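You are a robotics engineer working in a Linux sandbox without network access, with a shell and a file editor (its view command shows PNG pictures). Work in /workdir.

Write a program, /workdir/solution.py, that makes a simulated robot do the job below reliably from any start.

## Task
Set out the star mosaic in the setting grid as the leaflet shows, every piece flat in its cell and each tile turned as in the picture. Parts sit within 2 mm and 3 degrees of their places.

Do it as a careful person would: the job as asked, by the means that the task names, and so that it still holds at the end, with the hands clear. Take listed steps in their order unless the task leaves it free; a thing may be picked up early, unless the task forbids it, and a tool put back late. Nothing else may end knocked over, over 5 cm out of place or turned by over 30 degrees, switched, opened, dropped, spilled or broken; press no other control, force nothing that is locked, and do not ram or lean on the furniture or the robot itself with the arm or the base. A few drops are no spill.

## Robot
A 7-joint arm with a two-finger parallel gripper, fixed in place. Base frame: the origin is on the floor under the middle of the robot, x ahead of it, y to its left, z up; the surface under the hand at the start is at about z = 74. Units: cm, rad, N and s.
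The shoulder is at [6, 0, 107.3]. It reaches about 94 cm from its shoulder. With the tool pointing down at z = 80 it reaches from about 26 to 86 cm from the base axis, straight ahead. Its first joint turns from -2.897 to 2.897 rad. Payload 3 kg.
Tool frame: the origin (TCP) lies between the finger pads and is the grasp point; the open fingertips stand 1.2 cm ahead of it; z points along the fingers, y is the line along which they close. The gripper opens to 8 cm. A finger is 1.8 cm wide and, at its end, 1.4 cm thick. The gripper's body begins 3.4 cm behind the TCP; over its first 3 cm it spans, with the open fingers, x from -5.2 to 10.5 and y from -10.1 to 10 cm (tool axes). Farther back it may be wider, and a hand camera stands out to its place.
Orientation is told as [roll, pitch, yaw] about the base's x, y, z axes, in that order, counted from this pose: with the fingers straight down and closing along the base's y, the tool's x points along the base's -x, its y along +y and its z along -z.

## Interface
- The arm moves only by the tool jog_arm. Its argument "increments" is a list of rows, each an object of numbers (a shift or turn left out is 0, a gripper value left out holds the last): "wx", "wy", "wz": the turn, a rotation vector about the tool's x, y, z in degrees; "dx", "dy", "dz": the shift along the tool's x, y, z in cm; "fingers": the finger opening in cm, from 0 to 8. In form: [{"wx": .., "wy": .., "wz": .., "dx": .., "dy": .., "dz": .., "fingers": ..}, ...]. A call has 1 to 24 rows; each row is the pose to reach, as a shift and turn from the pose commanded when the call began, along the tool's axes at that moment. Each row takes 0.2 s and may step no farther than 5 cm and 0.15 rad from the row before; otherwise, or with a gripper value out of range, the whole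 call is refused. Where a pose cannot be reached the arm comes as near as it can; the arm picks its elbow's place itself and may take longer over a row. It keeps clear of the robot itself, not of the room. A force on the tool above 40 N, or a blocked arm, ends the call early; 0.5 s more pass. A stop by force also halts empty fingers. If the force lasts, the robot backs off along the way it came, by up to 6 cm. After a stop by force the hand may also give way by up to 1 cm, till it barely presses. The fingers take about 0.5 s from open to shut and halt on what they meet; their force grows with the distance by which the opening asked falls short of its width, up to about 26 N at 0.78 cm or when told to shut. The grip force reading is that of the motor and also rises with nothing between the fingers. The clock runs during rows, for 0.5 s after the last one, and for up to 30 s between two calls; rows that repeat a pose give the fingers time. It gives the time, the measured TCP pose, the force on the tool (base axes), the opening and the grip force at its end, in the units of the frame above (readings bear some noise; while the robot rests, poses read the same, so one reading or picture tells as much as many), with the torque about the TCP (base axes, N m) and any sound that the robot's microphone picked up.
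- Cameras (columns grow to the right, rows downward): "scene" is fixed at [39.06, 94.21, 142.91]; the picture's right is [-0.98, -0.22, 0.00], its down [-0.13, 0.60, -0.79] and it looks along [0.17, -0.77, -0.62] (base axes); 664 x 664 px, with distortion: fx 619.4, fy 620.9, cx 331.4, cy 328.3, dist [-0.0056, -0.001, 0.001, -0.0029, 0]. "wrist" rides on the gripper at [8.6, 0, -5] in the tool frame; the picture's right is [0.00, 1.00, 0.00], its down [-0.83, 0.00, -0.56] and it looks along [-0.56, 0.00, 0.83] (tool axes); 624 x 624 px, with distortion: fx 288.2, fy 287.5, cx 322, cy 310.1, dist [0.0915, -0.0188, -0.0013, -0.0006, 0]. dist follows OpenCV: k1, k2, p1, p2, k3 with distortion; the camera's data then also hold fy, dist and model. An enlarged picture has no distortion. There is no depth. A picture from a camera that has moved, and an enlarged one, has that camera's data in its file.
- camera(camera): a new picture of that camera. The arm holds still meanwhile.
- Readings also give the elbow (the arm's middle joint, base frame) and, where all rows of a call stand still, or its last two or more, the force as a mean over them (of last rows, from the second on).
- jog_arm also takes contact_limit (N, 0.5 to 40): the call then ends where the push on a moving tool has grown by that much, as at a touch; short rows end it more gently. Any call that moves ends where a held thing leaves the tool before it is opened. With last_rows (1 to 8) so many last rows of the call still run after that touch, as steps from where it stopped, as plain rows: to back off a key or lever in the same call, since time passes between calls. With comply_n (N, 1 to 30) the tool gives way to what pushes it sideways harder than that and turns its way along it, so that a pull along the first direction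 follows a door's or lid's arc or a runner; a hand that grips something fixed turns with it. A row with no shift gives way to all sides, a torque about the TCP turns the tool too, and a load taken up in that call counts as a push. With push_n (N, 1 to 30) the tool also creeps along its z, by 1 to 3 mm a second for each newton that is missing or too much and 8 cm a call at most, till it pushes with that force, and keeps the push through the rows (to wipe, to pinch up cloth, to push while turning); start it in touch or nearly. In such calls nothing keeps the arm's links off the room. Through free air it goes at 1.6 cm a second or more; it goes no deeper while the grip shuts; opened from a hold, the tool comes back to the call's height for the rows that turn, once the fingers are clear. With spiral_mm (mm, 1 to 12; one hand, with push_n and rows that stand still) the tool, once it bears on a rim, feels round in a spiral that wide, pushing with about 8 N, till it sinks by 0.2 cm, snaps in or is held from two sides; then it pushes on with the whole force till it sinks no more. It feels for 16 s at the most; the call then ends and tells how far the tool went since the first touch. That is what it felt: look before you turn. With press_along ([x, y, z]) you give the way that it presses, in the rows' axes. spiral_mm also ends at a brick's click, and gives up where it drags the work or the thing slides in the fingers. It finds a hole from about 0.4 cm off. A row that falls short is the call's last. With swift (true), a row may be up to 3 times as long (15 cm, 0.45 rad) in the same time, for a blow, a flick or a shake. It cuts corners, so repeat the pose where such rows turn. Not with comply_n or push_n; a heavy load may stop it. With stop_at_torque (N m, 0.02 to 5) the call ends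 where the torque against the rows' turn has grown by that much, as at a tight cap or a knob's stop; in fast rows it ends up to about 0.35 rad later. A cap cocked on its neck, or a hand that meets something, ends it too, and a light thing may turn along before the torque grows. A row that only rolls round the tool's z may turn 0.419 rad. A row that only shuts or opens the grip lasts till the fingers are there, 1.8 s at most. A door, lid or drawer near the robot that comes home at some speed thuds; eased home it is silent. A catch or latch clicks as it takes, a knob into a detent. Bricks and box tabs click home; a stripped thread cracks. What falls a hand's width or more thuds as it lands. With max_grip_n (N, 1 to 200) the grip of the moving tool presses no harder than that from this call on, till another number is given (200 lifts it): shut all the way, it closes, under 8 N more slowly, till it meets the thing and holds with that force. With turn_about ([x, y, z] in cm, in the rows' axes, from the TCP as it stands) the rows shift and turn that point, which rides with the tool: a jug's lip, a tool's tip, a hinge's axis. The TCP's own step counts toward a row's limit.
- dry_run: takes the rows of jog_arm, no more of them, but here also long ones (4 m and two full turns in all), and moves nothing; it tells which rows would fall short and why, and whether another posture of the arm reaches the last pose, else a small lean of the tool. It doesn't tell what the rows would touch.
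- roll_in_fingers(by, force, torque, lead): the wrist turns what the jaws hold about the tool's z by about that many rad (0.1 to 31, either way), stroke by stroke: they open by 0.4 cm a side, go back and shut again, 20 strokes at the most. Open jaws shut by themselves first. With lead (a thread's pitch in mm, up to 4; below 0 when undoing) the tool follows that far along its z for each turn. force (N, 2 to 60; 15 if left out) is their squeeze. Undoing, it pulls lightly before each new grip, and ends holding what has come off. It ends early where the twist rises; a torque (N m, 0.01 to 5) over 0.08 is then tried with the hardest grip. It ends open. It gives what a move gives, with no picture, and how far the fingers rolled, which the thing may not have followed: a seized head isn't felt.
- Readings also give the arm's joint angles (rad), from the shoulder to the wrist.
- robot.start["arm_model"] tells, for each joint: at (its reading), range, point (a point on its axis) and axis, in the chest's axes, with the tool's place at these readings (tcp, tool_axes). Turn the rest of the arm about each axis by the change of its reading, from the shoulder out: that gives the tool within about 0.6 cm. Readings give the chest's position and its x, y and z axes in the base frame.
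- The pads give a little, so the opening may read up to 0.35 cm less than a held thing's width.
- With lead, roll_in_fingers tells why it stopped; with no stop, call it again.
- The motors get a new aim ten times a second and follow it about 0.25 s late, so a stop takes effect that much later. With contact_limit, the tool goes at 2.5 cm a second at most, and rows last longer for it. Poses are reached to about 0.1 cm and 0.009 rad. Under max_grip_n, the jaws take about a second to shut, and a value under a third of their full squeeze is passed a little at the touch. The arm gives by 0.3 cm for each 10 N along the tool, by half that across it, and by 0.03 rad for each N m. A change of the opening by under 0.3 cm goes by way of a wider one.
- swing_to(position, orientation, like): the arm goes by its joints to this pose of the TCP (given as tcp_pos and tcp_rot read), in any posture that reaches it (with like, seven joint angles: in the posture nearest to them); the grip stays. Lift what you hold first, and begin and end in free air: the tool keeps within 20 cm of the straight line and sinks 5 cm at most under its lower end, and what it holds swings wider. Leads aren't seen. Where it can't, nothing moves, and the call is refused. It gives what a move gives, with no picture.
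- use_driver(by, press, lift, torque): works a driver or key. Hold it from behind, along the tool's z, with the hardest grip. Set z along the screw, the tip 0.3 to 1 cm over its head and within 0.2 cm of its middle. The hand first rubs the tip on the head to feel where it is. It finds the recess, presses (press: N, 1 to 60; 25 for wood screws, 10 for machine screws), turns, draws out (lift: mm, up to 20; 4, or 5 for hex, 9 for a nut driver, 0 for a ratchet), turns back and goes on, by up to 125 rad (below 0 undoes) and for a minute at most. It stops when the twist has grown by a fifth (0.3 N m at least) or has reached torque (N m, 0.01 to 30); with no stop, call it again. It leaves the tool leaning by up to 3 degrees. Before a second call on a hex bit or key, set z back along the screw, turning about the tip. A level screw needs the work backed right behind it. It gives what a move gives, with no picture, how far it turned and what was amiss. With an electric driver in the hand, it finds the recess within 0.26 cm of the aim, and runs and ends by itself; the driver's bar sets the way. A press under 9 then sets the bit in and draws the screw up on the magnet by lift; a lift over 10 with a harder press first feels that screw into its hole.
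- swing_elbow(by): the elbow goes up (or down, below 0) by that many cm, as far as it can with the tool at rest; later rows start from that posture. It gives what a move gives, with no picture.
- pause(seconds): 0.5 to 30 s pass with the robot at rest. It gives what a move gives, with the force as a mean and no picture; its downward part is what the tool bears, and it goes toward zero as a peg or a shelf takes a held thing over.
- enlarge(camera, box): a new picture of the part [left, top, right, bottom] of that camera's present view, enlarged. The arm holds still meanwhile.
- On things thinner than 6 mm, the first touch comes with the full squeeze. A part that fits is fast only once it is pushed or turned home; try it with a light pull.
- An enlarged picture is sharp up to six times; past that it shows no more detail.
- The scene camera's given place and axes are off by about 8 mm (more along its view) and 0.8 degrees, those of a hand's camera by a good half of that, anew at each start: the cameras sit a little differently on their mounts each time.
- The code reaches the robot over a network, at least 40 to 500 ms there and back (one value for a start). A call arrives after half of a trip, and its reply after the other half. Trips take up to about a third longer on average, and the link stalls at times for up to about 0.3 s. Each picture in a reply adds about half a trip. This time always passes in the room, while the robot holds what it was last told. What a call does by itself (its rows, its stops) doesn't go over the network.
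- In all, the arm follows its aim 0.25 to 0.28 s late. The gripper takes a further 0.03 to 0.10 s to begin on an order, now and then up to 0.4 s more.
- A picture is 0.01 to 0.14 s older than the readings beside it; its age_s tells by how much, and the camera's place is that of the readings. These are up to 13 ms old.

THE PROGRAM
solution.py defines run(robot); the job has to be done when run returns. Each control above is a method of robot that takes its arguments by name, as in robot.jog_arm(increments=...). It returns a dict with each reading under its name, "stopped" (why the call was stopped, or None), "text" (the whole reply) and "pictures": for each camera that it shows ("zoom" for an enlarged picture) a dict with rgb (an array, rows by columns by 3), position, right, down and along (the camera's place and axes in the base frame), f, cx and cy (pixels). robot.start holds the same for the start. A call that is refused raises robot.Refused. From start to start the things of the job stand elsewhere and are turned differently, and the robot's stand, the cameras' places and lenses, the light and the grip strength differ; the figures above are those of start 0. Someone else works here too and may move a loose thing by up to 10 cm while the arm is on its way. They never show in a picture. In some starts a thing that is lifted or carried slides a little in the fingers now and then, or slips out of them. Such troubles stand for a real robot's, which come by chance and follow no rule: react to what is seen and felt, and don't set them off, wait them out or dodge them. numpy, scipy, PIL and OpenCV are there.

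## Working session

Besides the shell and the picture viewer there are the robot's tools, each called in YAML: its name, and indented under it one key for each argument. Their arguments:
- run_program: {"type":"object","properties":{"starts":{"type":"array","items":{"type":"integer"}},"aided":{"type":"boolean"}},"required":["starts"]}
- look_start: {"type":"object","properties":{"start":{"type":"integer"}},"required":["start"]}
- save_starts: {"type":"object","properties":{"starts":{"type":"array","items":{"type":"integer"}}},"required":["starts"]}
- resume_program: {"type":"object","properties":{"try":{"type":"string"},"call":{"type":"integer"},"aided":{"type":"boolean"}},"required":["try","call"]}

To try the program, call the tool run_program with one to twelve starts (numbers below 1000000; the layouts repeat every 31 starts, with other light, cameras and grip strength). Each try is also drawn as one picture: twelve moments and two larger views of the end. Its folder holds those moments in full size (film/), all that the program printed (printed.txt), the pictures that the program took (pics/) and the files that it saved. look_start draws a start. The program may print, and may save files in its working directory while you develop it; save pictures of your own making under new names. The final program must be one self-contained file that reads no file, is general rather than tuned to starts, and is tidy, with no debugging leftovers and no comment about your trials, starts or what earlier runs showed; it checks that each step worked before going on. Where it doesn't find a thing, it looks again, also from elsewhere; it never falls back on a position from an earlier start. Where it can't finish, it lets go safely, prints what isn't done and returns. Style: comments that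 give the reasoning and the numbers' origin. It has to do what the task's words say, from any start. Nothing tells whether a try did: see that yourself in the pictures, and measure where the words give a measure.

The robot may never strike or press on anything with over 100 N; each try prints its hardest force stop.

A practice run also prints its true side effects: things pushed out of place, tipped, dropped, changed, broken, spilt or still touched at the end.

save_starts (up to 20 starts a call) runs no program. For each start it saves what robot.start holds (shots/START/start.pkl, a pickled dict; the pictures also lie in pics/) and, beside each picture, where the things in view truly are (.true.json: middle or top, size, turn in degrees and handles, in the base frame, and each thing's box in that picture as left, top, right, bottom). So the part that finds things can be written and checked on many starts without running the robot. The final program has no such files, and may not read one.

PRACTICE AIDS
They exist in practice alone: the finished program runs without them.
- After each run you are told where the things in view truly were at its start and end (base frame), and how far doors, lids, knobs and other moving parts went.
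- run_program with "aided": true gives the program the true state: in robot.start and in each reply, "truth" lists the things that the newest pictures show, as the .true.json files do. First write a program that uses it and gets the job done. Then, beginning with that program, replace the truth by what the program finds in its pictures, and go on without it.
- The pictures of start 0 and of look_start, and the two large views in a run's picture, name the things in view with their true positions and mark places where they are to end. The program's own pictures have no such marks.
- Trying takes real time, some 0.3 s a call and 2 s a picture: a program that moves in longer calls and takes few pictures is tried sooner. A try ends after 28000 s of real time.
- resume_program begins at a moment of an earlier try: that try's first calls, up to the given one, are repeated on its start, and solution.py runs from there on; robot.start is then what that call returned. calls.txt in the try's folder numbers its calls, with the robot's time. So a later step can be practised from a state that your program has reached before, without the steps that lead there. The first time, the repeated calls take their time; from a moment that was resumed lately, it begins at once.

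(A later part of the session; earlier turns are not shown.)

run_program:
  starts: [134,136,139,140,141,142,143,155,156,157]
  aided: true

```text
start 134: the program ran to its end; ended at 1745 s after 792 calls; force stops 0; side effects: none; picture: runs/026_start134/film.png
truly, at the start (base frame, cm): sun mosaic tile middle [45.3, 30.4, 74.5], turned -2.0 degrees; point mosaic tile middle [49.8, -19.2, 74.5], turned 62.0 degrees; point mosaic tile middle [64.1, 29.2, 74.5], turned 99.0 degrees; diamond mosaic tile middle [79.7, 38.8, 74.5], turned -92.0 degrees; border strip middle [69.5, 55.3, 74.5], turned 14.0 degrees; sun mosaic tile middle [64.1, -8.6, 74.5], turned -24.0 degrees; point mosaic tile middle [57.5, 37.8, 74.5], turned 70.0 degrees; point mosaic tile middle [46.1, 0.8, 74.5], turned -164.0 degrees; diamond mosaic tile middle [45.7, 21.0, 74.5], turned 22.0 degrees; border strip middle [57.5, 46.5, 74.5], turned 5.0 degrees; sun mosaic tile middle [81.9, 30.8, 74.5], turned 88.0 degrees; point mosaic tile middle [81.5, -10.5, 74.5], turned -161.0 degrees; point mosaic tile middle [58.1, -19.9, 74.5], turned 81.0 degrees; diamond mosaic tile middle [72.0, -11.5, 74.5], turned -85.0 degrees; border strip middle [61.1, -27.5, 74.5], turned 2.0 degrees; sun mosaic tile middle [83.3, -19.9, 74.5], turned 62.0 degrees
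truly, at the end (base frame, cm): sun mosaic tile middle [70.8, 12.5, 75.3], turned 0.0 degrees; point mosaic tile middle [76.0, 7.4, 75.3], turned 0.0 degrees; point mosaic tile middle [65.6, 17.8, 75.3], turned 0.0 degrees; diamond mosaic tile middle [76.0, 2.2, 75.3], turned -90.0 degrees; border strip middle [68.2, -1.5, 75.3], turned 0.0 degrees; sun mosaic tile middle [65.6, 12.6, 75.3], turned 90.0 degrees; point mosaic tile middle [60.4, 7.4, 75.3], turned 90.0 degrees; point mosaic tile middle [60.4, 12.6, 75.3], turned 180.0 degrees; diamond mosaic tile middle [60.4, 2.2, 75.3], turned 0.0 degrees; border strip middle [68.2, 21.5, 75.3], turned 0.0 degrees; sun mosaic tile middle [70.8, 7.4, 75.3], turned -90.0 degrees; point mosaic tile middle [70.8, 17.8, 75.3], turned 90.0 degrees; point mosaic tile middle [76.0, 12.6, 75.3], turned -90.0 degrees; diamond mosaic tile middle [76.0, 17.8, 75.3], turned 0.0 degrees; border strip middle [56.7, 10.0, 75.3], turned 90.0 degrees; sun mosaic tile middle [65.6, 7.4, 75.3], turned 180.0 degrees
step 3, point 1: injected slip
step 3, point 3: injected slip
step 3, point 3: the fingers did not close on the piece's width
step 4, point 1: injected slip
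step 4, point 2: injected slip
step 4, point 4: injected slip
step 5, diamond 2: injected slip
step 5, diamond 4: injected slip
step 5, diamond 4: the piece is not seen at its cell
step 6, strip 1: injected slip
step 6, strip 1: the piece is not felt at its cell
step 6, strip 3: injected slip
step 6, strip 3: the piece is not felt at its cell
The mosaic is set out.
robot time 1744.7 cpu 308 pics 126

start 136: the program ran to its end; ended at 1621 s after 767 calls; force stops 0; side effects: none; picture: runs/026_start136/film.png
truly, at the start (base frame, cm): sun mosaic tile middle [46.9, 28.6, 74.5], turned 3.0 degrees; point mosaic tile middle [47.3, -18.8, 74.5], turned 95.0 degrees; point mosaic tile middle [65.7, 30.7, 74.5], turned 89.0 degrees; diamond mosaic tile middle [82.9, 39.1, 74.5], turned -83.0 degrees; border strip middle [60.4, 52.4, 74.5], turned 6.0 degrees; sun mosaic tile middle [65.7, -7.9, 74.5], turned 7.0 degrees; point mosaic tile middle [57.1, 41.6, 74.5], turned 103.0 degrees; point mosaic tile middle [56.6, -9.1, 74.5], turned 157.0 degrees; diamond mosaic tile middle [46.6, 19.3, 74.5], turned 29.0 degrees; border strip middle [75.1, 46.5, 74.5], turned 1.0 degrees; sun mosaic tile middle [79.8, 31.9, 74.5], turned 93.0 degrees; point mosaic tile middle [80.8, -8.3, 74.5], turned -149.0 degrees; point mosaic tile middle [57.1, -19.4, 74.5], turned 104.0 degrees; diamond mosaic tile middle [73.1, -10.5, 74.5], turned -87.0 degrees; border strip middle [66.2, -26.7, 74.5], turned -7.0 degrees; sun mosaic tile middle [83.2, -20.8, 74.5], turned 104.0 degrees
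truly, at the end (base frame, cm): sun mosaic tile middle [70.8, 12.6, 75.3], turned 0.0 degrees; point mosaic tile middle [60.4, 7.4, 75.3], turned 90.0 degrees; point mosaic tile middle [76.0, 12.6, 75.3], turned -90.0 degrees; diamond mosaic tile middle [76.0, 2.2, 75.3], turned -90.0 degrees; border strip middle [56.7, 10.0, 75.3], turned -90.0 degrees; sun mosaic tile middle [65.6, 12.6, 75.3], turned 91.0 degrees; point mosaic tile middle [65.6, 17.8, 75.3], turned 0.0 degrees; point mosaic tile middle [65.6, 2.2, 75.3], turned -90.0 degrees; diamond mosaic tile middle [60.4, 2.2, 75.3], turned 0.0 degrees; border strip middle [68.2, 21.5, 75.3], turned 0.0 degrees; sun mosaic tile middle [70.8, 7.4, 75.3], turned -90.0 degrees; point mosaic tile middle [76.0, 7.4, 75.3], turned 0.0 degrees; point mosaic tile middle [70.7, 2.2, 75.3], turned -180.0 degrees; diamond mosaic tile middle [76.0, 17.8, 75.3], turned -90.0 degrees; border strip middle [68.2, -1.5, 75.3], turned 0.0 degrees; sun mosaic tile middle [65.6, 7.4, 75.3], turned 180.0 degrees
step 3, point 1: injected slip
step 3, point 3: injected slip
step 4, point 1: injected slip
step 4, point 2: injected slip
step 4, point 4: injected slip
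step 4, point 4: the piece is not seen at its cell
step 4, point 4: no point can be gripped
step 5, diamond 2: injected slip
step 5, diamond 4: injected slip
step 6, strip 1: injected slip
step 6, strip 1: the piece is not felt at its cell
step 6, strip 2: a finger met something beside the piece
step 6, strip 4: the fingers did not close on the piece's width
The mosaic is set out.
robot time 1620.7 cpu 308 pics 118

start 139: the program ran to its end; ended at 1696 s after 757 calls; force stops 1, the hardest at 40 N; side effects: none; picture: runs/026_start139/film.png
truly, at the start (base frame, cm): sun mosaic tile middle [50.6, 39.2, 74.5], turned -29.0 degrees; point mosaic tile middle [53.2, -21.4, 74.5], turned 106.0 degrees; point mosaic tile middle [63.7, 30.3, 74.5], turned 93.0 degrees; diamond mosaic tile middle [81.2, 38.2, 74.5], turned -72.0 degrees; border strip middle [66.4, 52.3, 74.5], turned -12.0 degrees; sun mosaic tile middle [64.0, -10.9, 74.5], turned -15.0 degrees; point mosaic tile middle [64.7, 38.7, 74.5], turned 91.0 degrees; point mosaic tile middle [46.8, -2.8, 74.5], turned -159.0 degrees; diamond mosaic tile middle [55.4, 30.9, 74.5], turned -19.0 degrees; border strip middle [69.5, 44.2, 74.5], turned -1.0 degrees; sun mosaic tile middle [80.3, 28.0, 74.5], turned 88.0 degrees; point mosaic tile middle [83.3, -8.2, 74.5], turned 154.0 degrees; point mosaic tile middle [64.1, -18.4, 74.5], turned 96.0 degrees; diamond mosaic tile middle [75.2, -8.1, 74.5], turned -102.0 degrees; border strip middle [71.5, -26.1, 74.5], turned -10.0 degrees; sun mosaic tile middle [83.5, -16.0, 74.5], turned 84.0 degrees
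truly, at the end (base frame, cm): sun mosaic tile middle [65.6, 12.6, 75.3], turned 90.0 degrees; point mosaic tile middle [65.6, 2.3, 75.3], turned -90.0 degrees; point mosaic tile middle [65.6, 17.8, 75.3], turned -1.0 degrees; diamond mosaic tile middle [76.0, 2.3, 75.3], turned -90.0 degrees; border strip middle [66.4, 52.3, 74.5], turned -12.0 degrees; sun mosaic tile middle [70.8, 12.7, 75.3], turned 0.0 degrees; point mosaic tile middle [60.4, 7.4, 75.3], turned 90.0 degrees; point mosaic tile middle [70.7, 2.2, 75.3], turned -180.0 degrees; diamond mosaic tile middle [60.4, 17.8, 75.3], turned 0.0 degrees; border strip middle [82.3, 9.8, 74.9], turned -90.0 degrees; sun mosaic tile middle [65.6, 7.5, 75.3], turned -180.0 degrees; point mosaic tile middle [60.4, 12.6, 75.3], turned -180.0 degrees; point mosaic tile middle [76.0, 12.7, 75.3], turned -90.0 degrees; diamond mosaic tile middle [75.9, 17.8, 75.3], turned -90.0 degrees; border strip middle [71.5, -26.1, 74.5], turned -10.0 degrees; sun mosaic tile middle [70.8, 7.4, 75.3], turned -90.0 degrees
step 3, point 1: injected slip
step 3, point 3: injected slip
step 4, point 1: injected slip
step 4, point 2: injected slip
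step 4, point 4: injected slip
step 4, point 4: stopped in row 9: the held thing left the tool; the commanded pose is now the measured one
step 5, diamond 2: injected slip
step 5, diamond 4: injected slip
step 5, diamond 4: the piece is not seen at its cell
step 5, diamond 4: stopped in row 1: the force on the tool passed its limit at 40 N (the readings are from after the stop); the commanded pose is now the measured one
step 6, strip 1: injected slip
step 6, strip 1: the piece is not felt at its cell
step 6, strip 1: the piece is not felt at its cell
step 6, strip 1: the piece is not felt at its cell
step 6, strip 1: a finger met something beside the piece
step 6, strip 1: a finger met something beside the piece
step 6, strip 1: a finger met something beside the piece
step 6, strip 1: no strip can be gripped
step 6, strip 1: the piece is not felt where it was seen
step 6, strip 1: the piece is not felt at its cell
step 6, strip 1: the piece is not felt at its cell
step 6, strip 1: the piece is not felt where it was seen
step 6, strip 1: the piece is not felt at its cell
step 6, strip 1: the piece is not felt at its cell
step 6, strip 1: no strip can be gripped
step 6, strip 1: no strip can be gripped
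Not done (Trouble('step 6, strip 1 did not succeed')): step 6, strip 1; step 6, strip 2; step 6, strip 3; step 6, strip 4
robot time 1696.3 cpu 366 pics 122

start 140: the program ran to its end; ended at 1975 s after 851 calls; force stops 1, the hardest at 40 N; side effects: none; picture: runs/026_start140/film.png
truly, at the start (base frame, cm): sun mosaic tile middle [48.8, 34.9, 74.5], turned 32.0 degrees; point mosaic tile middle [48.1, -5.4, 74.5], turned 86.0 degrees; point mosaic tile middle [65.2, 31.5, 74.5], turned 81.0 degrees; diamond mosaic tile middle [82.0, 37.6, 74.5], turned -80.0 degrees; border strip middle [66.4, 51.3, 74.5], turned -10.0 degrees; sun mosaic tile middle [64.0, -8.9, 74.5], turned -7.0 degrees; point mosaic tile middle [65.6, 39.1, 74.5], turned 96.0 degrees; point mosaic tile middle [55.4, -8.5, 74.5], turned 178.0 degrees; diamond mosaic tile middle [46.8, 25.6, 74.5], turned -10.0 degrees; border strip middle [68.2, 45.2, 74.5], turned 0.0 degrees; sun mosaic tile middle [83.1, 28.6, 74.5], turned 84.0 degrees; point mosaic tile middle [83.5, -11.8, 74.5], turned 179.0 degrees; point mosaic tile middle [62.8, -18.6, 74.5], turned 103.0 degrees; diamond mosaic tile middle [76.1, -9.1, 74.5], turned -99.0 degrees; border strip middle [65.3, -25.2, 74.5], turned -7.0 degrees; sun mosaic tile middle [91.1, -17.7, 74.5], turned 113.0 degrees
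truly, at the end (base frame, cm): sun mosaic tile middle [70.8, 12.6, 75.3], turned 0.0 degrees; point mosaic tile middle [60.4, 12.6, 75.3], turned -179.0 degrees; point mosaic tile middle [60.4, 7.4, 75.3], turned 90.0 degrees; diamond mosaic tile middle [76.0, 2.3, 75.3], turned -90.0 degrees; border strip middle [56.7, 10.1, 75.3], turned -90.0 degrees; sun mosaic tile middle [65.6, 12.6, 75.3], turned 90.0 degrees; point mosaic tile middle [70.8, 17.9, 75.3], turned 90.0 degrees; point mosaic tile middle [70.8, 2.2, 75.3], turned -180.0 degrees; diamond mosaic tile middle [60.4, 2.2, 75.3], turned 0.0 degrees; border strip middle [68.2, 21.5, 75.3], turned 0.0 degrees; sun mosaic tile middle [70.8, 7.4, 75.3], turned -89.0 degrees; point mosaic tile middle [65.6, 2.2, 75.3], turned -90.0 degrees; point mosaic tile middle [76.0, 7.4, 75.3], turned 0.0 degrees; diamond mosaic tile middle [76.0, 17.8, 75.3], turned 0.0 degrees; border strip middle [79.6, 10.0, 75.3], turned 90.0 degrees; sun mosaic tile middle [65.6, 7.4, 75.3], turned 180.0 degrees
step 3, point 1: injected slip
step 3, point 2: stopped in row 9: the held thing left the tool; the commanded pose is now the measured one
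step 3, point 3: injected slip
step 4, point 1: injected slip
step 4, point 2: injected slip
step 5, diamond 2: injected slip
step 5, diamond 4: injected slip
step 5, diamond 4: the piece is not seen at its cell
step 6, strip 1: injected slip
step 6, strip 1: the piece is not felt at its cell
step 6, strip 4: no piece stays where it was seen
step 6, strip 4: stopped in row 13: the force on the tool passed its limit at 40 N (the readings are from after the stop); the commanded pose is now the measured one
The mosaic is set out.
robot time 1975.2 cpu 374 pics 173

start 141: the program ran to its end; ended at 2025 s after 841 calls; force stops 1, the hardest at 40 N; side effects: none; picture: runs/026_start141/film.png
truly, at the start (base frame, cm): sun mosaic tile middle [42.6, 33.4, 74.5], turned -1.0 degrees; point mosaic tile middle [46.9, -9.5, 74.5], turned 72.0 degrees; point mosaic tile middle [64.7, 29.3, 74.5], turned 73.0 degrees; diamond mosaic tile middle [83.3, 39.7, 74.5], turned -74.0 degrees; border strip middle [59.1, 51.1, 74.5], turned -6.0 degrees; sun mosaic tile middle [66.1, -9.9, 74.5], turned 10.0 degrees; point mosaic tile middle [64.0, 37.7, 74.5], turned 95.0 degrees; point mosaic tile middle [54.8, -12.8, 74.5], turned 178.0 degrees; diamond mosaic tile middle [50.1, 25.0, 74.5], turned -24.0 degrees; border strip middle [65.5, 44.7, 74.5], turned -6.0 degrees; sun mosaic tile middle [80.2, 32.1, 74.5], turned 96.0 degrees; point mosaic tile middle [80.1, -9.2, 74.5], turned -173.0 degrees; point mosaic tile middle [63.2, -19.4, 74.5], turned 78.0 degrees; diamond mosaic tile middle [73.1, -9.1, 74.5], turned -89.0 degrees; border strip middle [66.9, -25.8, 74.5], turned -3.0 degrees; sun mosaic tile middle [85.6, -20.0, 74.5], turned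 75.0 degrees
truly, at the end (base frame, cm): sun mosaic tile middle [70.8, 12.7, 75.3], turned 0.0 degrees; point mosaic tile middle [76.0, 12.6, 75.3], turned -90.0 degrees; point mosaic tile middle [65.6, 17.8, 75.3], turned 0.0 degrees; diamond mosaic tile middle [76.0, 2.3, 75.3], turned -90.0 degrees; border strip middle [68.2, -1.5, 75.3], turned 180.0 degrees; sun mosaic tile middle [65.6, 12.7, 75.3], turned 90.0 degrees; point mosaic tile middle [70.8, 17.8, 75.3], turned 91.0 degrees; point mosaic tile middle [60.4, 7.4, 75.3], turned 90.0 degrees; diamond mosaic tile middle [60.4, 17.9, 75.3], turned 0.0 degrees; border strip middle [79.7, 10.0, 75.3], turned -90.0 degrees; sun mosaic tile middle [65.6, 7.4, 75.3], turned -180.0 degrees; point mosaic tile middle [76.0, 7.5, 75.3], turned 0.0 degrees; point mosaic tile middle [60.4, 12.6, 75.3], turned -180.0 degrees; diamond mosaic tile middle [76.0, 17.9, 75.3], turned -90.0 degrees; border strip middle [68.2, 21.5, 75.3], turned 0.0 degrees; sun mosaic tile middle [70.8, 7.4, 75.3], turned -90.0 degrees
step 3, point 1: injected slip
step 3, point 2: stopped in row 5: the held thing left the tool; the commanded pose is now the measured one
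step 3, point 2: stopped in row 24: the held thing left the tool; the commanded pose is now the measured one
step 3, point 3: injected slip
step 3, point 3: the piece does not go down into its cell
step 4, point 1: injected slip
step 4, point 2: injected slip
step 4, point 4: injected slip
step 5, diamond 2: injected slip
step 5, diamond 4: injected slip
step 6, strip 3: the piece is not felt at its cell
step 6, strip 3: injected slip
step 6, strip 3: the piece is not felt at its cell
step 6, strip 3: the piece is not felt at its cell
step 6, strip 3: stopped in row 2: the force on the tool passed its limit at 40 N (the readings are from after the stop); the commanded pose is now the measured one
The mosaic is set out.
robot time 2024.6 cpu 344 pics 129

start 142: the program ran to its end; ended at 1708 s after 771 calls; force stops 0; side effects: none; picture: runs/026_start142/film.png
truly, at the start (base frame, cm): sun mosaic tile middle [44.5, 27.0, 74.5], turned -8.0 degrees; point mosaic tile middle [47.5, -6.2, 74.5], turned 90.0 degrees; point mosaic tile middle [63.9, 31.9, 74.5], turned 88.0 degrees; diamond mosaic tile middle [81.3, 38.1, 74.5], turned -77.0 degrees; border strip middle [58.2, 50.6, 74.5], turned -4.0 degrees; sun mosaic tile middle [64.3, -11.2, 74.5], turned 1.0 degrees; point mosaic tile middle [64.7, 38.4, 74.5], turned 89.0 degrees; point mosaic tile middle [44.1, 1.7, 74.5], turned 167.0 degrees; diamond mosaic tile middle [51.8, 31.0, 74.5], turned 18.0 degrees; border strip middle [76.5, 44.8, 74.5], turned 8.0 degrees; sun mosaic tile middle [80.3, 30.0, 74.5], turned 85.0 degrees; point mosaic tile middle [80.9, -11.0, 74.5], turned -180.0 degrees; point mosaic tile middle [53.6, -16.6, 74.5], turned 58.0 degrees; diamond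 mosaic tile middle [72.7, -10.6, 74.5], turned -78.0 degrees; border strip middle [65.8, -25.8, 74.5], turned -11.0 degrees; sun mosaic tile middle [85.6, -20.2, 74.5], turned 117.0 degrees
truly, at the end (base frame, cm): sun mosaic tile middle [70.8, 12.6, 75.3], turned 0.0 degrees; point mosaic tile middle [75.9, 12.6, 75.3], turned -90.0 degrees; point mosaic tile middle [60.4, 7.5, 75.3], turned 90.0 degrees; diamond mosaic tile middle [76.0, 2.2, 75.3], turned -90.0 degrees; border strip middle [68.2, -1.5, 75.3], turned -180.0 degrees; sun mosaic tile middle [65.6, 12.6, 75.3], turned 90.0 degrees; point mosaic tile middle [70.8, 17.9, 75.3], turned 89.0 degrees; point mosaic tile middle [60.4, 12.7, 75.3], turned -180.0 degrees; diamond mosaic tile middle [60.4, 2.2, 75.3], turned 0.0 degrees; border strip middle [56.7, 10.0, 75.3], turned -90.0 degrees; sun mosaic tile middle [65.6, 7.4, 75.3], turned -180.0 degrees; point mosaic tile middle [70.8, 2.2, 75.3], turned -180.0 degrees; point mosaic tile middle [65.6, 17.8, 75.3], turned 0.0 degrees; diamond mosaic tile middle [76.0, 17.8, 75.3], turned 0.0 degrees; border strip middle [79.7, 10.0, 75.3], turned 90.0 degrees; sun mosaic tile middle [70.7, 7.4, 75.3], turned -90.0 degrees
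step 2, sun 4: the piece is not felt where it was seen
step 3, point 1: injected slip
step 3, point 3: injected slip
step 4, point 1: injected slip
step 4, point 2: injected slip
step 4, point 2: the piece is not seen at its cell
step 5, diamond 2: injected slip
step 5, diamond 4: injected slip
step 6, strip 1: injected slip
step 6, strip 1: the fingers did not close on the piece's width
step 6, strip 3: injected slip
step 6, strip 4: a finger met something beside the piece
The mosaic is set out.
robot time 1707.7 cpu 261 pics 119

start 143: the program ran to its end; ended at 2020 s after 829 calls; force stops 0; side effects: none; picture: runs/026_start143/film.png
truly, at the start (base frame, cm): sun mosaic tile middle [54.3, 37.7, 74.5], turned 18.0 degrees; point mosaic tile middle [55.1, -17.6, 74.5], turned 66.0 degrees; point mosaic tile middle [64.7, 30.1, 74.5], turned 48.0 degrees; diamond mosaic tile middle [83.9, 38.8, 74.5], turned -107.0 degrees; border strip middle [69.7, 54.5, 74.5], turned 6.0 degrees; sun mosaic tile middle [63.6, -10.8, 74.5], turned -3.0 degrees; point mosaic tile middle [62.8, 41.2, 74.5], turned 74.0 degrees; point mosaic tile middle [44.9, 0.6, 74.5], turned 161.0 degrees; diamond mosaic tile middle [54.9, 27.9, 74.5], turned 6.0 degrees; border strip middle [62.0, 48.3, 74.5], turned 2.0 degrees; sun mosaic tile middle [80.5, 28.5, 74.5], turned 84.0 degrees; point mosaic tile middle [81.6, -10.8, 74.5], turned 168.0 degrees; point mosaic tile middle [65.1, -19.0, 74.5], turned 86.0 degrees; diamond mosaic tile middle [71.6, -10.1, 74.5], turned -71.0 degrees; border strip middle [62.2, -26.4, 74.5], turned -5.0 degrees; sun mosaic tile middle [84.7, -20.3, 74.5], turned 101.0 degrees
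truly, at the end (base frame, cm): sun mosaic tile middle [65.6, 12.6, 75.3], turned 90.0 degrees; point mosaic tile middle [65.6, 2.2, 75.3], turned -90.0 degrees; point mosaic tile middle [60.4, 12.6, 75.3], turned -180.0 degrees; diamond mosaic tile middle [76.0, 2.2, 75.3], turned -90.0 degrees; border strip middle [56.7, 10.0, 75.3], turned -90.0 degrees; sun mosaic tile middle [70.8, 12.6, 75.3], turned 0.0 degrees; point mosaic tile middle [65.6, 17.8, 75.3], turned 0.0 degrees; point mosaic tile middle [60.4, 7.4, 75.3], turned 90.0 degrees; diamond mosaic tile middle [60.4, 2.2, 75.3], turned 0.0 degrees; border strip middle [79.7, 10.0, 75.3], turned -90.0 degrees; sun mosaic tile middle [65.6, 7.4, 75.3], turned 180.0 degrees; point mosaic tile middle [76.0, 7.4, 75.3], turned 0.0 degrees; point mosaic tile middle [70.8, 2.2, 75.3], turned 180.0 degrees; diamond mosaic tile middle [76.0, 17.8, 75.3], turned -90.0 degrees; border strip middle [68.2, -1.5, 75.3], turned 0.0 degrees; sun mosaic tile middle [70.8, 7.4, 75.3], turned -90.0 degrees
step 2, sun 2: the fingers did not close on the piece's width
step 3, point 1: injected slip
step 3, point 3: injected slip
step 4, point 1: injected slip
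step 4, point 2: injected slip
step 4, point 4: injected slip
step 5, diamond 2: injected slip
step 5, diamond 4: injected slip
step 6, strip 1: injected slip
step 6, strip 1: the piece is not felt at its cell
step 6, strip 1: the piece is not felt at its cell
step 6, strip 1: the piece is not felt at its cell
step 6, strip 3: injected slip
step 6, strip 3: the piece is not felt at its cell
The mosaic is set out.
robot time 2019.5 cpu 263 pics 122

start 155: the program ran to its end; ended at 1439 s after 727 calls; force stops 0; side effects: none; picture: runs/026_start155/film.png
truly, at the start (base frame, cm): sun mosaic tile middle [55.5, 39.5, 74.5], turned -4.0 degrees; point mosaic tile middle [48.1, -5.6, 74.5], turned 64.0 degrees; point mosaic tile middle [62.7, 30.3, 74.5], turned 89.0 degrees; diamond mosaic tile middle [81.4, 38.1, 74.5], turned -97.0 degrees; border strip middle [73.4, 53.8, 74.5], turned 3.0 degrees; sun mosaic tile middle [64.3, -8.8, 74.5], turned 15.0 degrees; point mosaic tile middle [64.7, 37.8, 74.5], turned 92.0 degrees; point mosaic tile middle [56.4, -7.9, 74.5], turned -175.0 degrees; diamond mosaic tile middle [45.8, 20.0, 74.5], turned 25.0 degrees; border strip middle [71.5, 44.2, 74.5], turned 5.0 degrees; sun mosaic tile middle [79.9, 28.6, 74.5], turned 96.0 degrees; point mosaic tile middle [82.7, -11.0, 74.5], turned 162.0 degrees; point mosaic tile middle [60.9, -17.0, 74.5], turned 73.0 degrees; diamond mosaic tile middle [74.8, -11.2, 74.5], turned -93.0 degrees; border strip middle [67.4, -25.1, 74.5], turned 0.0 degrees; sun mosaic tile middle [85.0, -19.1, 74.5], turned 90.0 degrees
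truly, at the end (base frame, cm): sun mosaic tile middle [70.8, 12.7, 75.3], turned 0.0 degrees; point mosaic tile middle [65.6, 2.2, 75.3], turned -90.0 degrees; point mosaic tile middle [60.4, 12.6, 75.3], turned -180.0 degrees; diamond mosaic tile middle [76.0, 2.2, 75.3], turned -90.0 degrees; border strip middle [68.2, -1.5, 75.3], turned 0.0 degrees; sun mosaic tile middle [65.6, 12.7, 75.3], turned 90.0 degrees; point mosaic tile middle [65.5, 17.8, 75.3], turned 0.0 degrees; point mosaic tile middle [60.4, 7.4, 75.3], turned 89.0 degrees; diamond mosaic tile middle [60.4, 2.2, 75.3], turned 0.0 degrees; border strip middle [56.7, 10.0, 75.3], turned -90.0 degrees; sun mosaic tile middle [65.6, 7.4, 75.3], turned -180.0 degrees; point mosaic tile middle [70.8, 2.2, 75.3], turned -180.0 degrees; point mosaic tile middle [70.8, 17.9, 75.3], turned 90.0 degrees; diamond mosaic tile middle [60.4, 17.8, 75.3], turned -90.0 degrees; border strip middle [79.7, 10.0, 75.3], turned 90.0 degrees; sun mosaic tile middle [70.7, 7.4, 75.3], turned -90.0 degrees
step 3, point 1: stopped in row 10: the held thing left the tool; the commanded pose is now the measured one
step 3, point 1: stopped in row 8: the held thing left the tool; the commanded pose is now the measured one
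step 3, point 2: stopped in row 12: the held thing left the tool; the commanded pose is now the measured one
step 3, point 2: the piece is not seen at its cell
step 3, point 3: injected slip
step 3, point 4: stopped in row 6: the held thing left the tool; the commanded pose is now the measured one
step 4, point 1: injected slip
step 4, point 2: injected slip
step 5, diamond 2: injected slip
step 5, diamond 4: injected slip
step 6, strip 1: injected slip
step 6, strip 1: the piece is not felt at its cell
The mosaic is set out.
robot time 1439.0 cpu 179 pics 114

start 156: the program ran to its end; ended at 1643 s after 786 calls; force stops 1, the hardest at 40 N; side effects: none; picture: runs/026_start156/film.png
truly, at the start (base frame, cm): sun mosaic tile middle [48.9, 39.6, 74.5], turned 16.0 degrees; point mosaic tile middle [50.4, -18.0, 74.5], turned 105.0 degrees; point mosaic tile middle [63.3, 31.4, 74.5], turned 99.0 degrees; diamond mosaic tile middle [84.8, 38.3, 74.5], turned -103.0 degrees; border strip middle [64.6, 52.1, 74.5], turned -11.0 degrees; sun mosaic tile middle [65.7, -8.6, 74.5], turned 14.0 degrees; point mosaic tile middle [62.2, 39.0, 74.5], turned 105.0 degrees; point mosaic tile middle [44.8, -0.2, 74.5], turned -179.0 degrees; diamond mosaic tile middle [55.7, 28.5, 74.5], turned 5.0 degrees; border strip middle [75.4, 45.4, 74.5], turned 4.0 degrees; sun mosaic tile middle [80.0, 28.3, 74.5], turned 86.0 degrees; point mosaic tile middle [82.5, -10.7, 74.5], turned 177.0 degrees; point mosaic tile middle [66.3, -18.7, 74.5], turned 83.0 degrees; diamond mosaic tile middle [73.1, -7.7, 74.5], turned -94.0 degrees; border strip middle [71.7, -24.5, 74.5], turned 2.0 degrees; sun mosaic tile middle [90.4, -16.6, 74.5], turned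 68.0 degrees
truly, at the end (base frame, cm): sun mosaic tile middle [70.8, 12.6, 75.3], turned 0.0 degrees; point mosaic tile middle [70.8, 17.8, 75.3], turned 90.0 degrees; point mosaic tile middle [65.6, 17.8, 75.3], turned 0.0 degrees; diamond mosaic tile middle [76.0, 2.2, 75.3], turned -90.0 degrees; border strip middle [68.2, 21.5, 75.3], turned 0.0 degrees; sun mosaic tile middle [65.6, 12.6, 75.3], turned 90.0 degrees; point mosaic tile middle [60.4, 7.4, 75.3], turned 90.0 degrees; point mosaic tile middle [60.4, 12.6, 75.3], turned -180.0 degrees; diamond mosaic tile middle [60.4, 2.2, 75.3], turned 0.0 degrees; border strip middle [56.7, 10.0, 75.3], turned -90.0 degrees; sun mosaic tile middle [65.6, 7.4, 75.3], turned -180.0 degrees; point mosaic tile middle [70.8, 2.2, 75.3], turned 180.0 degrees; point mosaic tile middle [76.0, 7.4, 75.3], turned 0.0 degrees; diamond mosaic tile middle [76.0, 17.8, 75.3], turned 0.0 degrees; border strip middle [79.7, 10.0, 75.3], turned 90.0 degrees; sun mosaic tile middle [70.8, 7.4, 75.3], turned -90.0 degrees
step 3, point 1: injected slip
step 3, point 3: injected slip
step 4, point 1: injected slip
step 4, point 1: stopped in row 21: the held thing left the tool; the commanded pose is now the measured one
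step 4, point 2: injected slip
step 4, point 2: stopped in row 5: the held thing left the tool; the commanded pose is now the measured one
step 4, point 4: injected slip
step 5, diamond 2: injected slip
step 5, diamond 4: injected slip
step 6, strip 1: injected slip
step 6, strip 1: the piece is not felt at its cell
step 6, strip 3: injected slip
step 6, strip 3: stopped in row 2: the force on the tool passed its limit at 40 N (the readings are from after the stop); the commanded pose is now the measured one
step 6, strip 3: no strip can be gripped
step 6, strip 3: no strip can be gripped
step 6, strip 3: no strip can be gripped
step 6, strip 3: no strip can be gripped
step 6, strip 3: no strip can be gripped
step 6, strip 3: no strip can be gripped
step 6, strip 3: no strip can be gripped
step 6, strip 3: no strip can be gripped
step 6, strip 3: no strip can be gripped
step 6, strip 3: no strip can be gripped
step 6, strip 3: no strip can be gripped
step 6, strip 3: no strip can be gripped
step 6, strip 3: no strip can be gripped
Not done (Trouble('step 6, strip 3 did not succeed')): step 6, strip 3; step 6, strip 4
robot time 1643.2 cpu 310 pics 129

start 157: the program ran to its end; ended at 1642 s after 705 calls; force stops 0; side effects: none; picture: runs/026_start157/film.png
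truly, at the start (base frame, cm): sun mosaic tile middle [48.5, 30.6, 74.5], turned -6.0 degrees; point mosaic tile middle [46.9, -11.7, 74.5], turned 82.0 degrees; point mosaic tile middle [64.7, 30.3, 74.5], turned 94.0 degrees; diamond mosaic tile middle [81.9, 37.8, 74.5], turned -89.0 degrees; border strip middle [66.0, 51.8, 74.5], turned -3.0 degrees; sun mosaic tile middle [62.7, -8.1, 74.5], turned 1.0 degrees; point mosaic tile middle [57.0, 41.2, 74.5], turned 101.0 degrees; point mosaic tile middle [55.0, -8.6, 74.5], turned 171.0 degrees; diamond mosaic tile middle [46.3, 18.3, 74.5], turned 32.0 degrees; border strip middle [72.8, 45.6, 74.5], turned 6.0 degrees; sun mosaic tile middle [80.9, 28.9, 74.5], turned 90.0 degrees; point mosaic tile middle [85.2, -7.7, 74.5], turned -177.0 degrees; point mosaic tile middle [54.8, -20.1, 74.5], turned 88.0 degrees; diamond mosaic tile middle [74.8, -9.4, 74.5], turned -103.0 degrees; border strip middle [57.0, -26.4, 74.5], turned -7.0 degrees; sun mosaic tile middle [81.8, -18.7, 74.5], turned 122.0 degrees
truly, at the end (base frame, cm): sun mosaic tile middle [70.8, 7.4, 75.3], turned -90.0 degrees; point mosaic tile middle [60.4, 7.5, 75.3], turned 90.0 degrees; point mosaic tile middle [60.4, 12.6, 75.3], turned -180.0 degrees; diamond mosaic tile middle [76.0, 2.2, 75.3], turned -90.0 degrees; border strip middle [79.7, 10.0, 75.3], turned -90.0 degrees; sun mosaic tile middle [70.8, 12.6, 75.3], turned 0.0 degrees; point mosaic tile middle [70.8, 17.8, 75.3], turned 90.0 degrees; point mosaic tile middle [65.6, 17.8, 75.3], turned 0.0 degrees; diamond mosaic tile middle [60.4, 17.8, 75.3], turned 0.0 degrees; border strip middle [68.2, -1.5, 75.3], turned 0.0 degrees; sun mosaic tile middle [65.6, 7.4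, 75.3], turned -180.0 degrees; point mosaic tile middle [65.6, 2.3, 75.3], turned -90.0 degrees; point mosaic tile middle [76.0, 7.4, 75.3], turned 0.0 degrees; diamond mosaic tile middle [75.9, 17.8, 75.3], turned -90.0 degrees; border strip middle [56.7, 10.0, 75.3], turned 90.0 degrees; sun mosaic tile middle [65.6, 12.6, 75.3], turned 90.0 degrees
step 3, point 1: injected slip
step 3, point 3: injected slip
step 4, point 1: injected slip
step 4, point 2: injected slip
step 4, point 4: injected slip
step 5, diamond 2: injected slip
step 5, diamond 4: injected slip
step 6, strip 1: injected slip
step 6, strip 1: the piece is not felt at its cell
step 6, strip 3: injected slip
The mosaic is set out.
robot time 1641.4 cpu 214 pics 114
```

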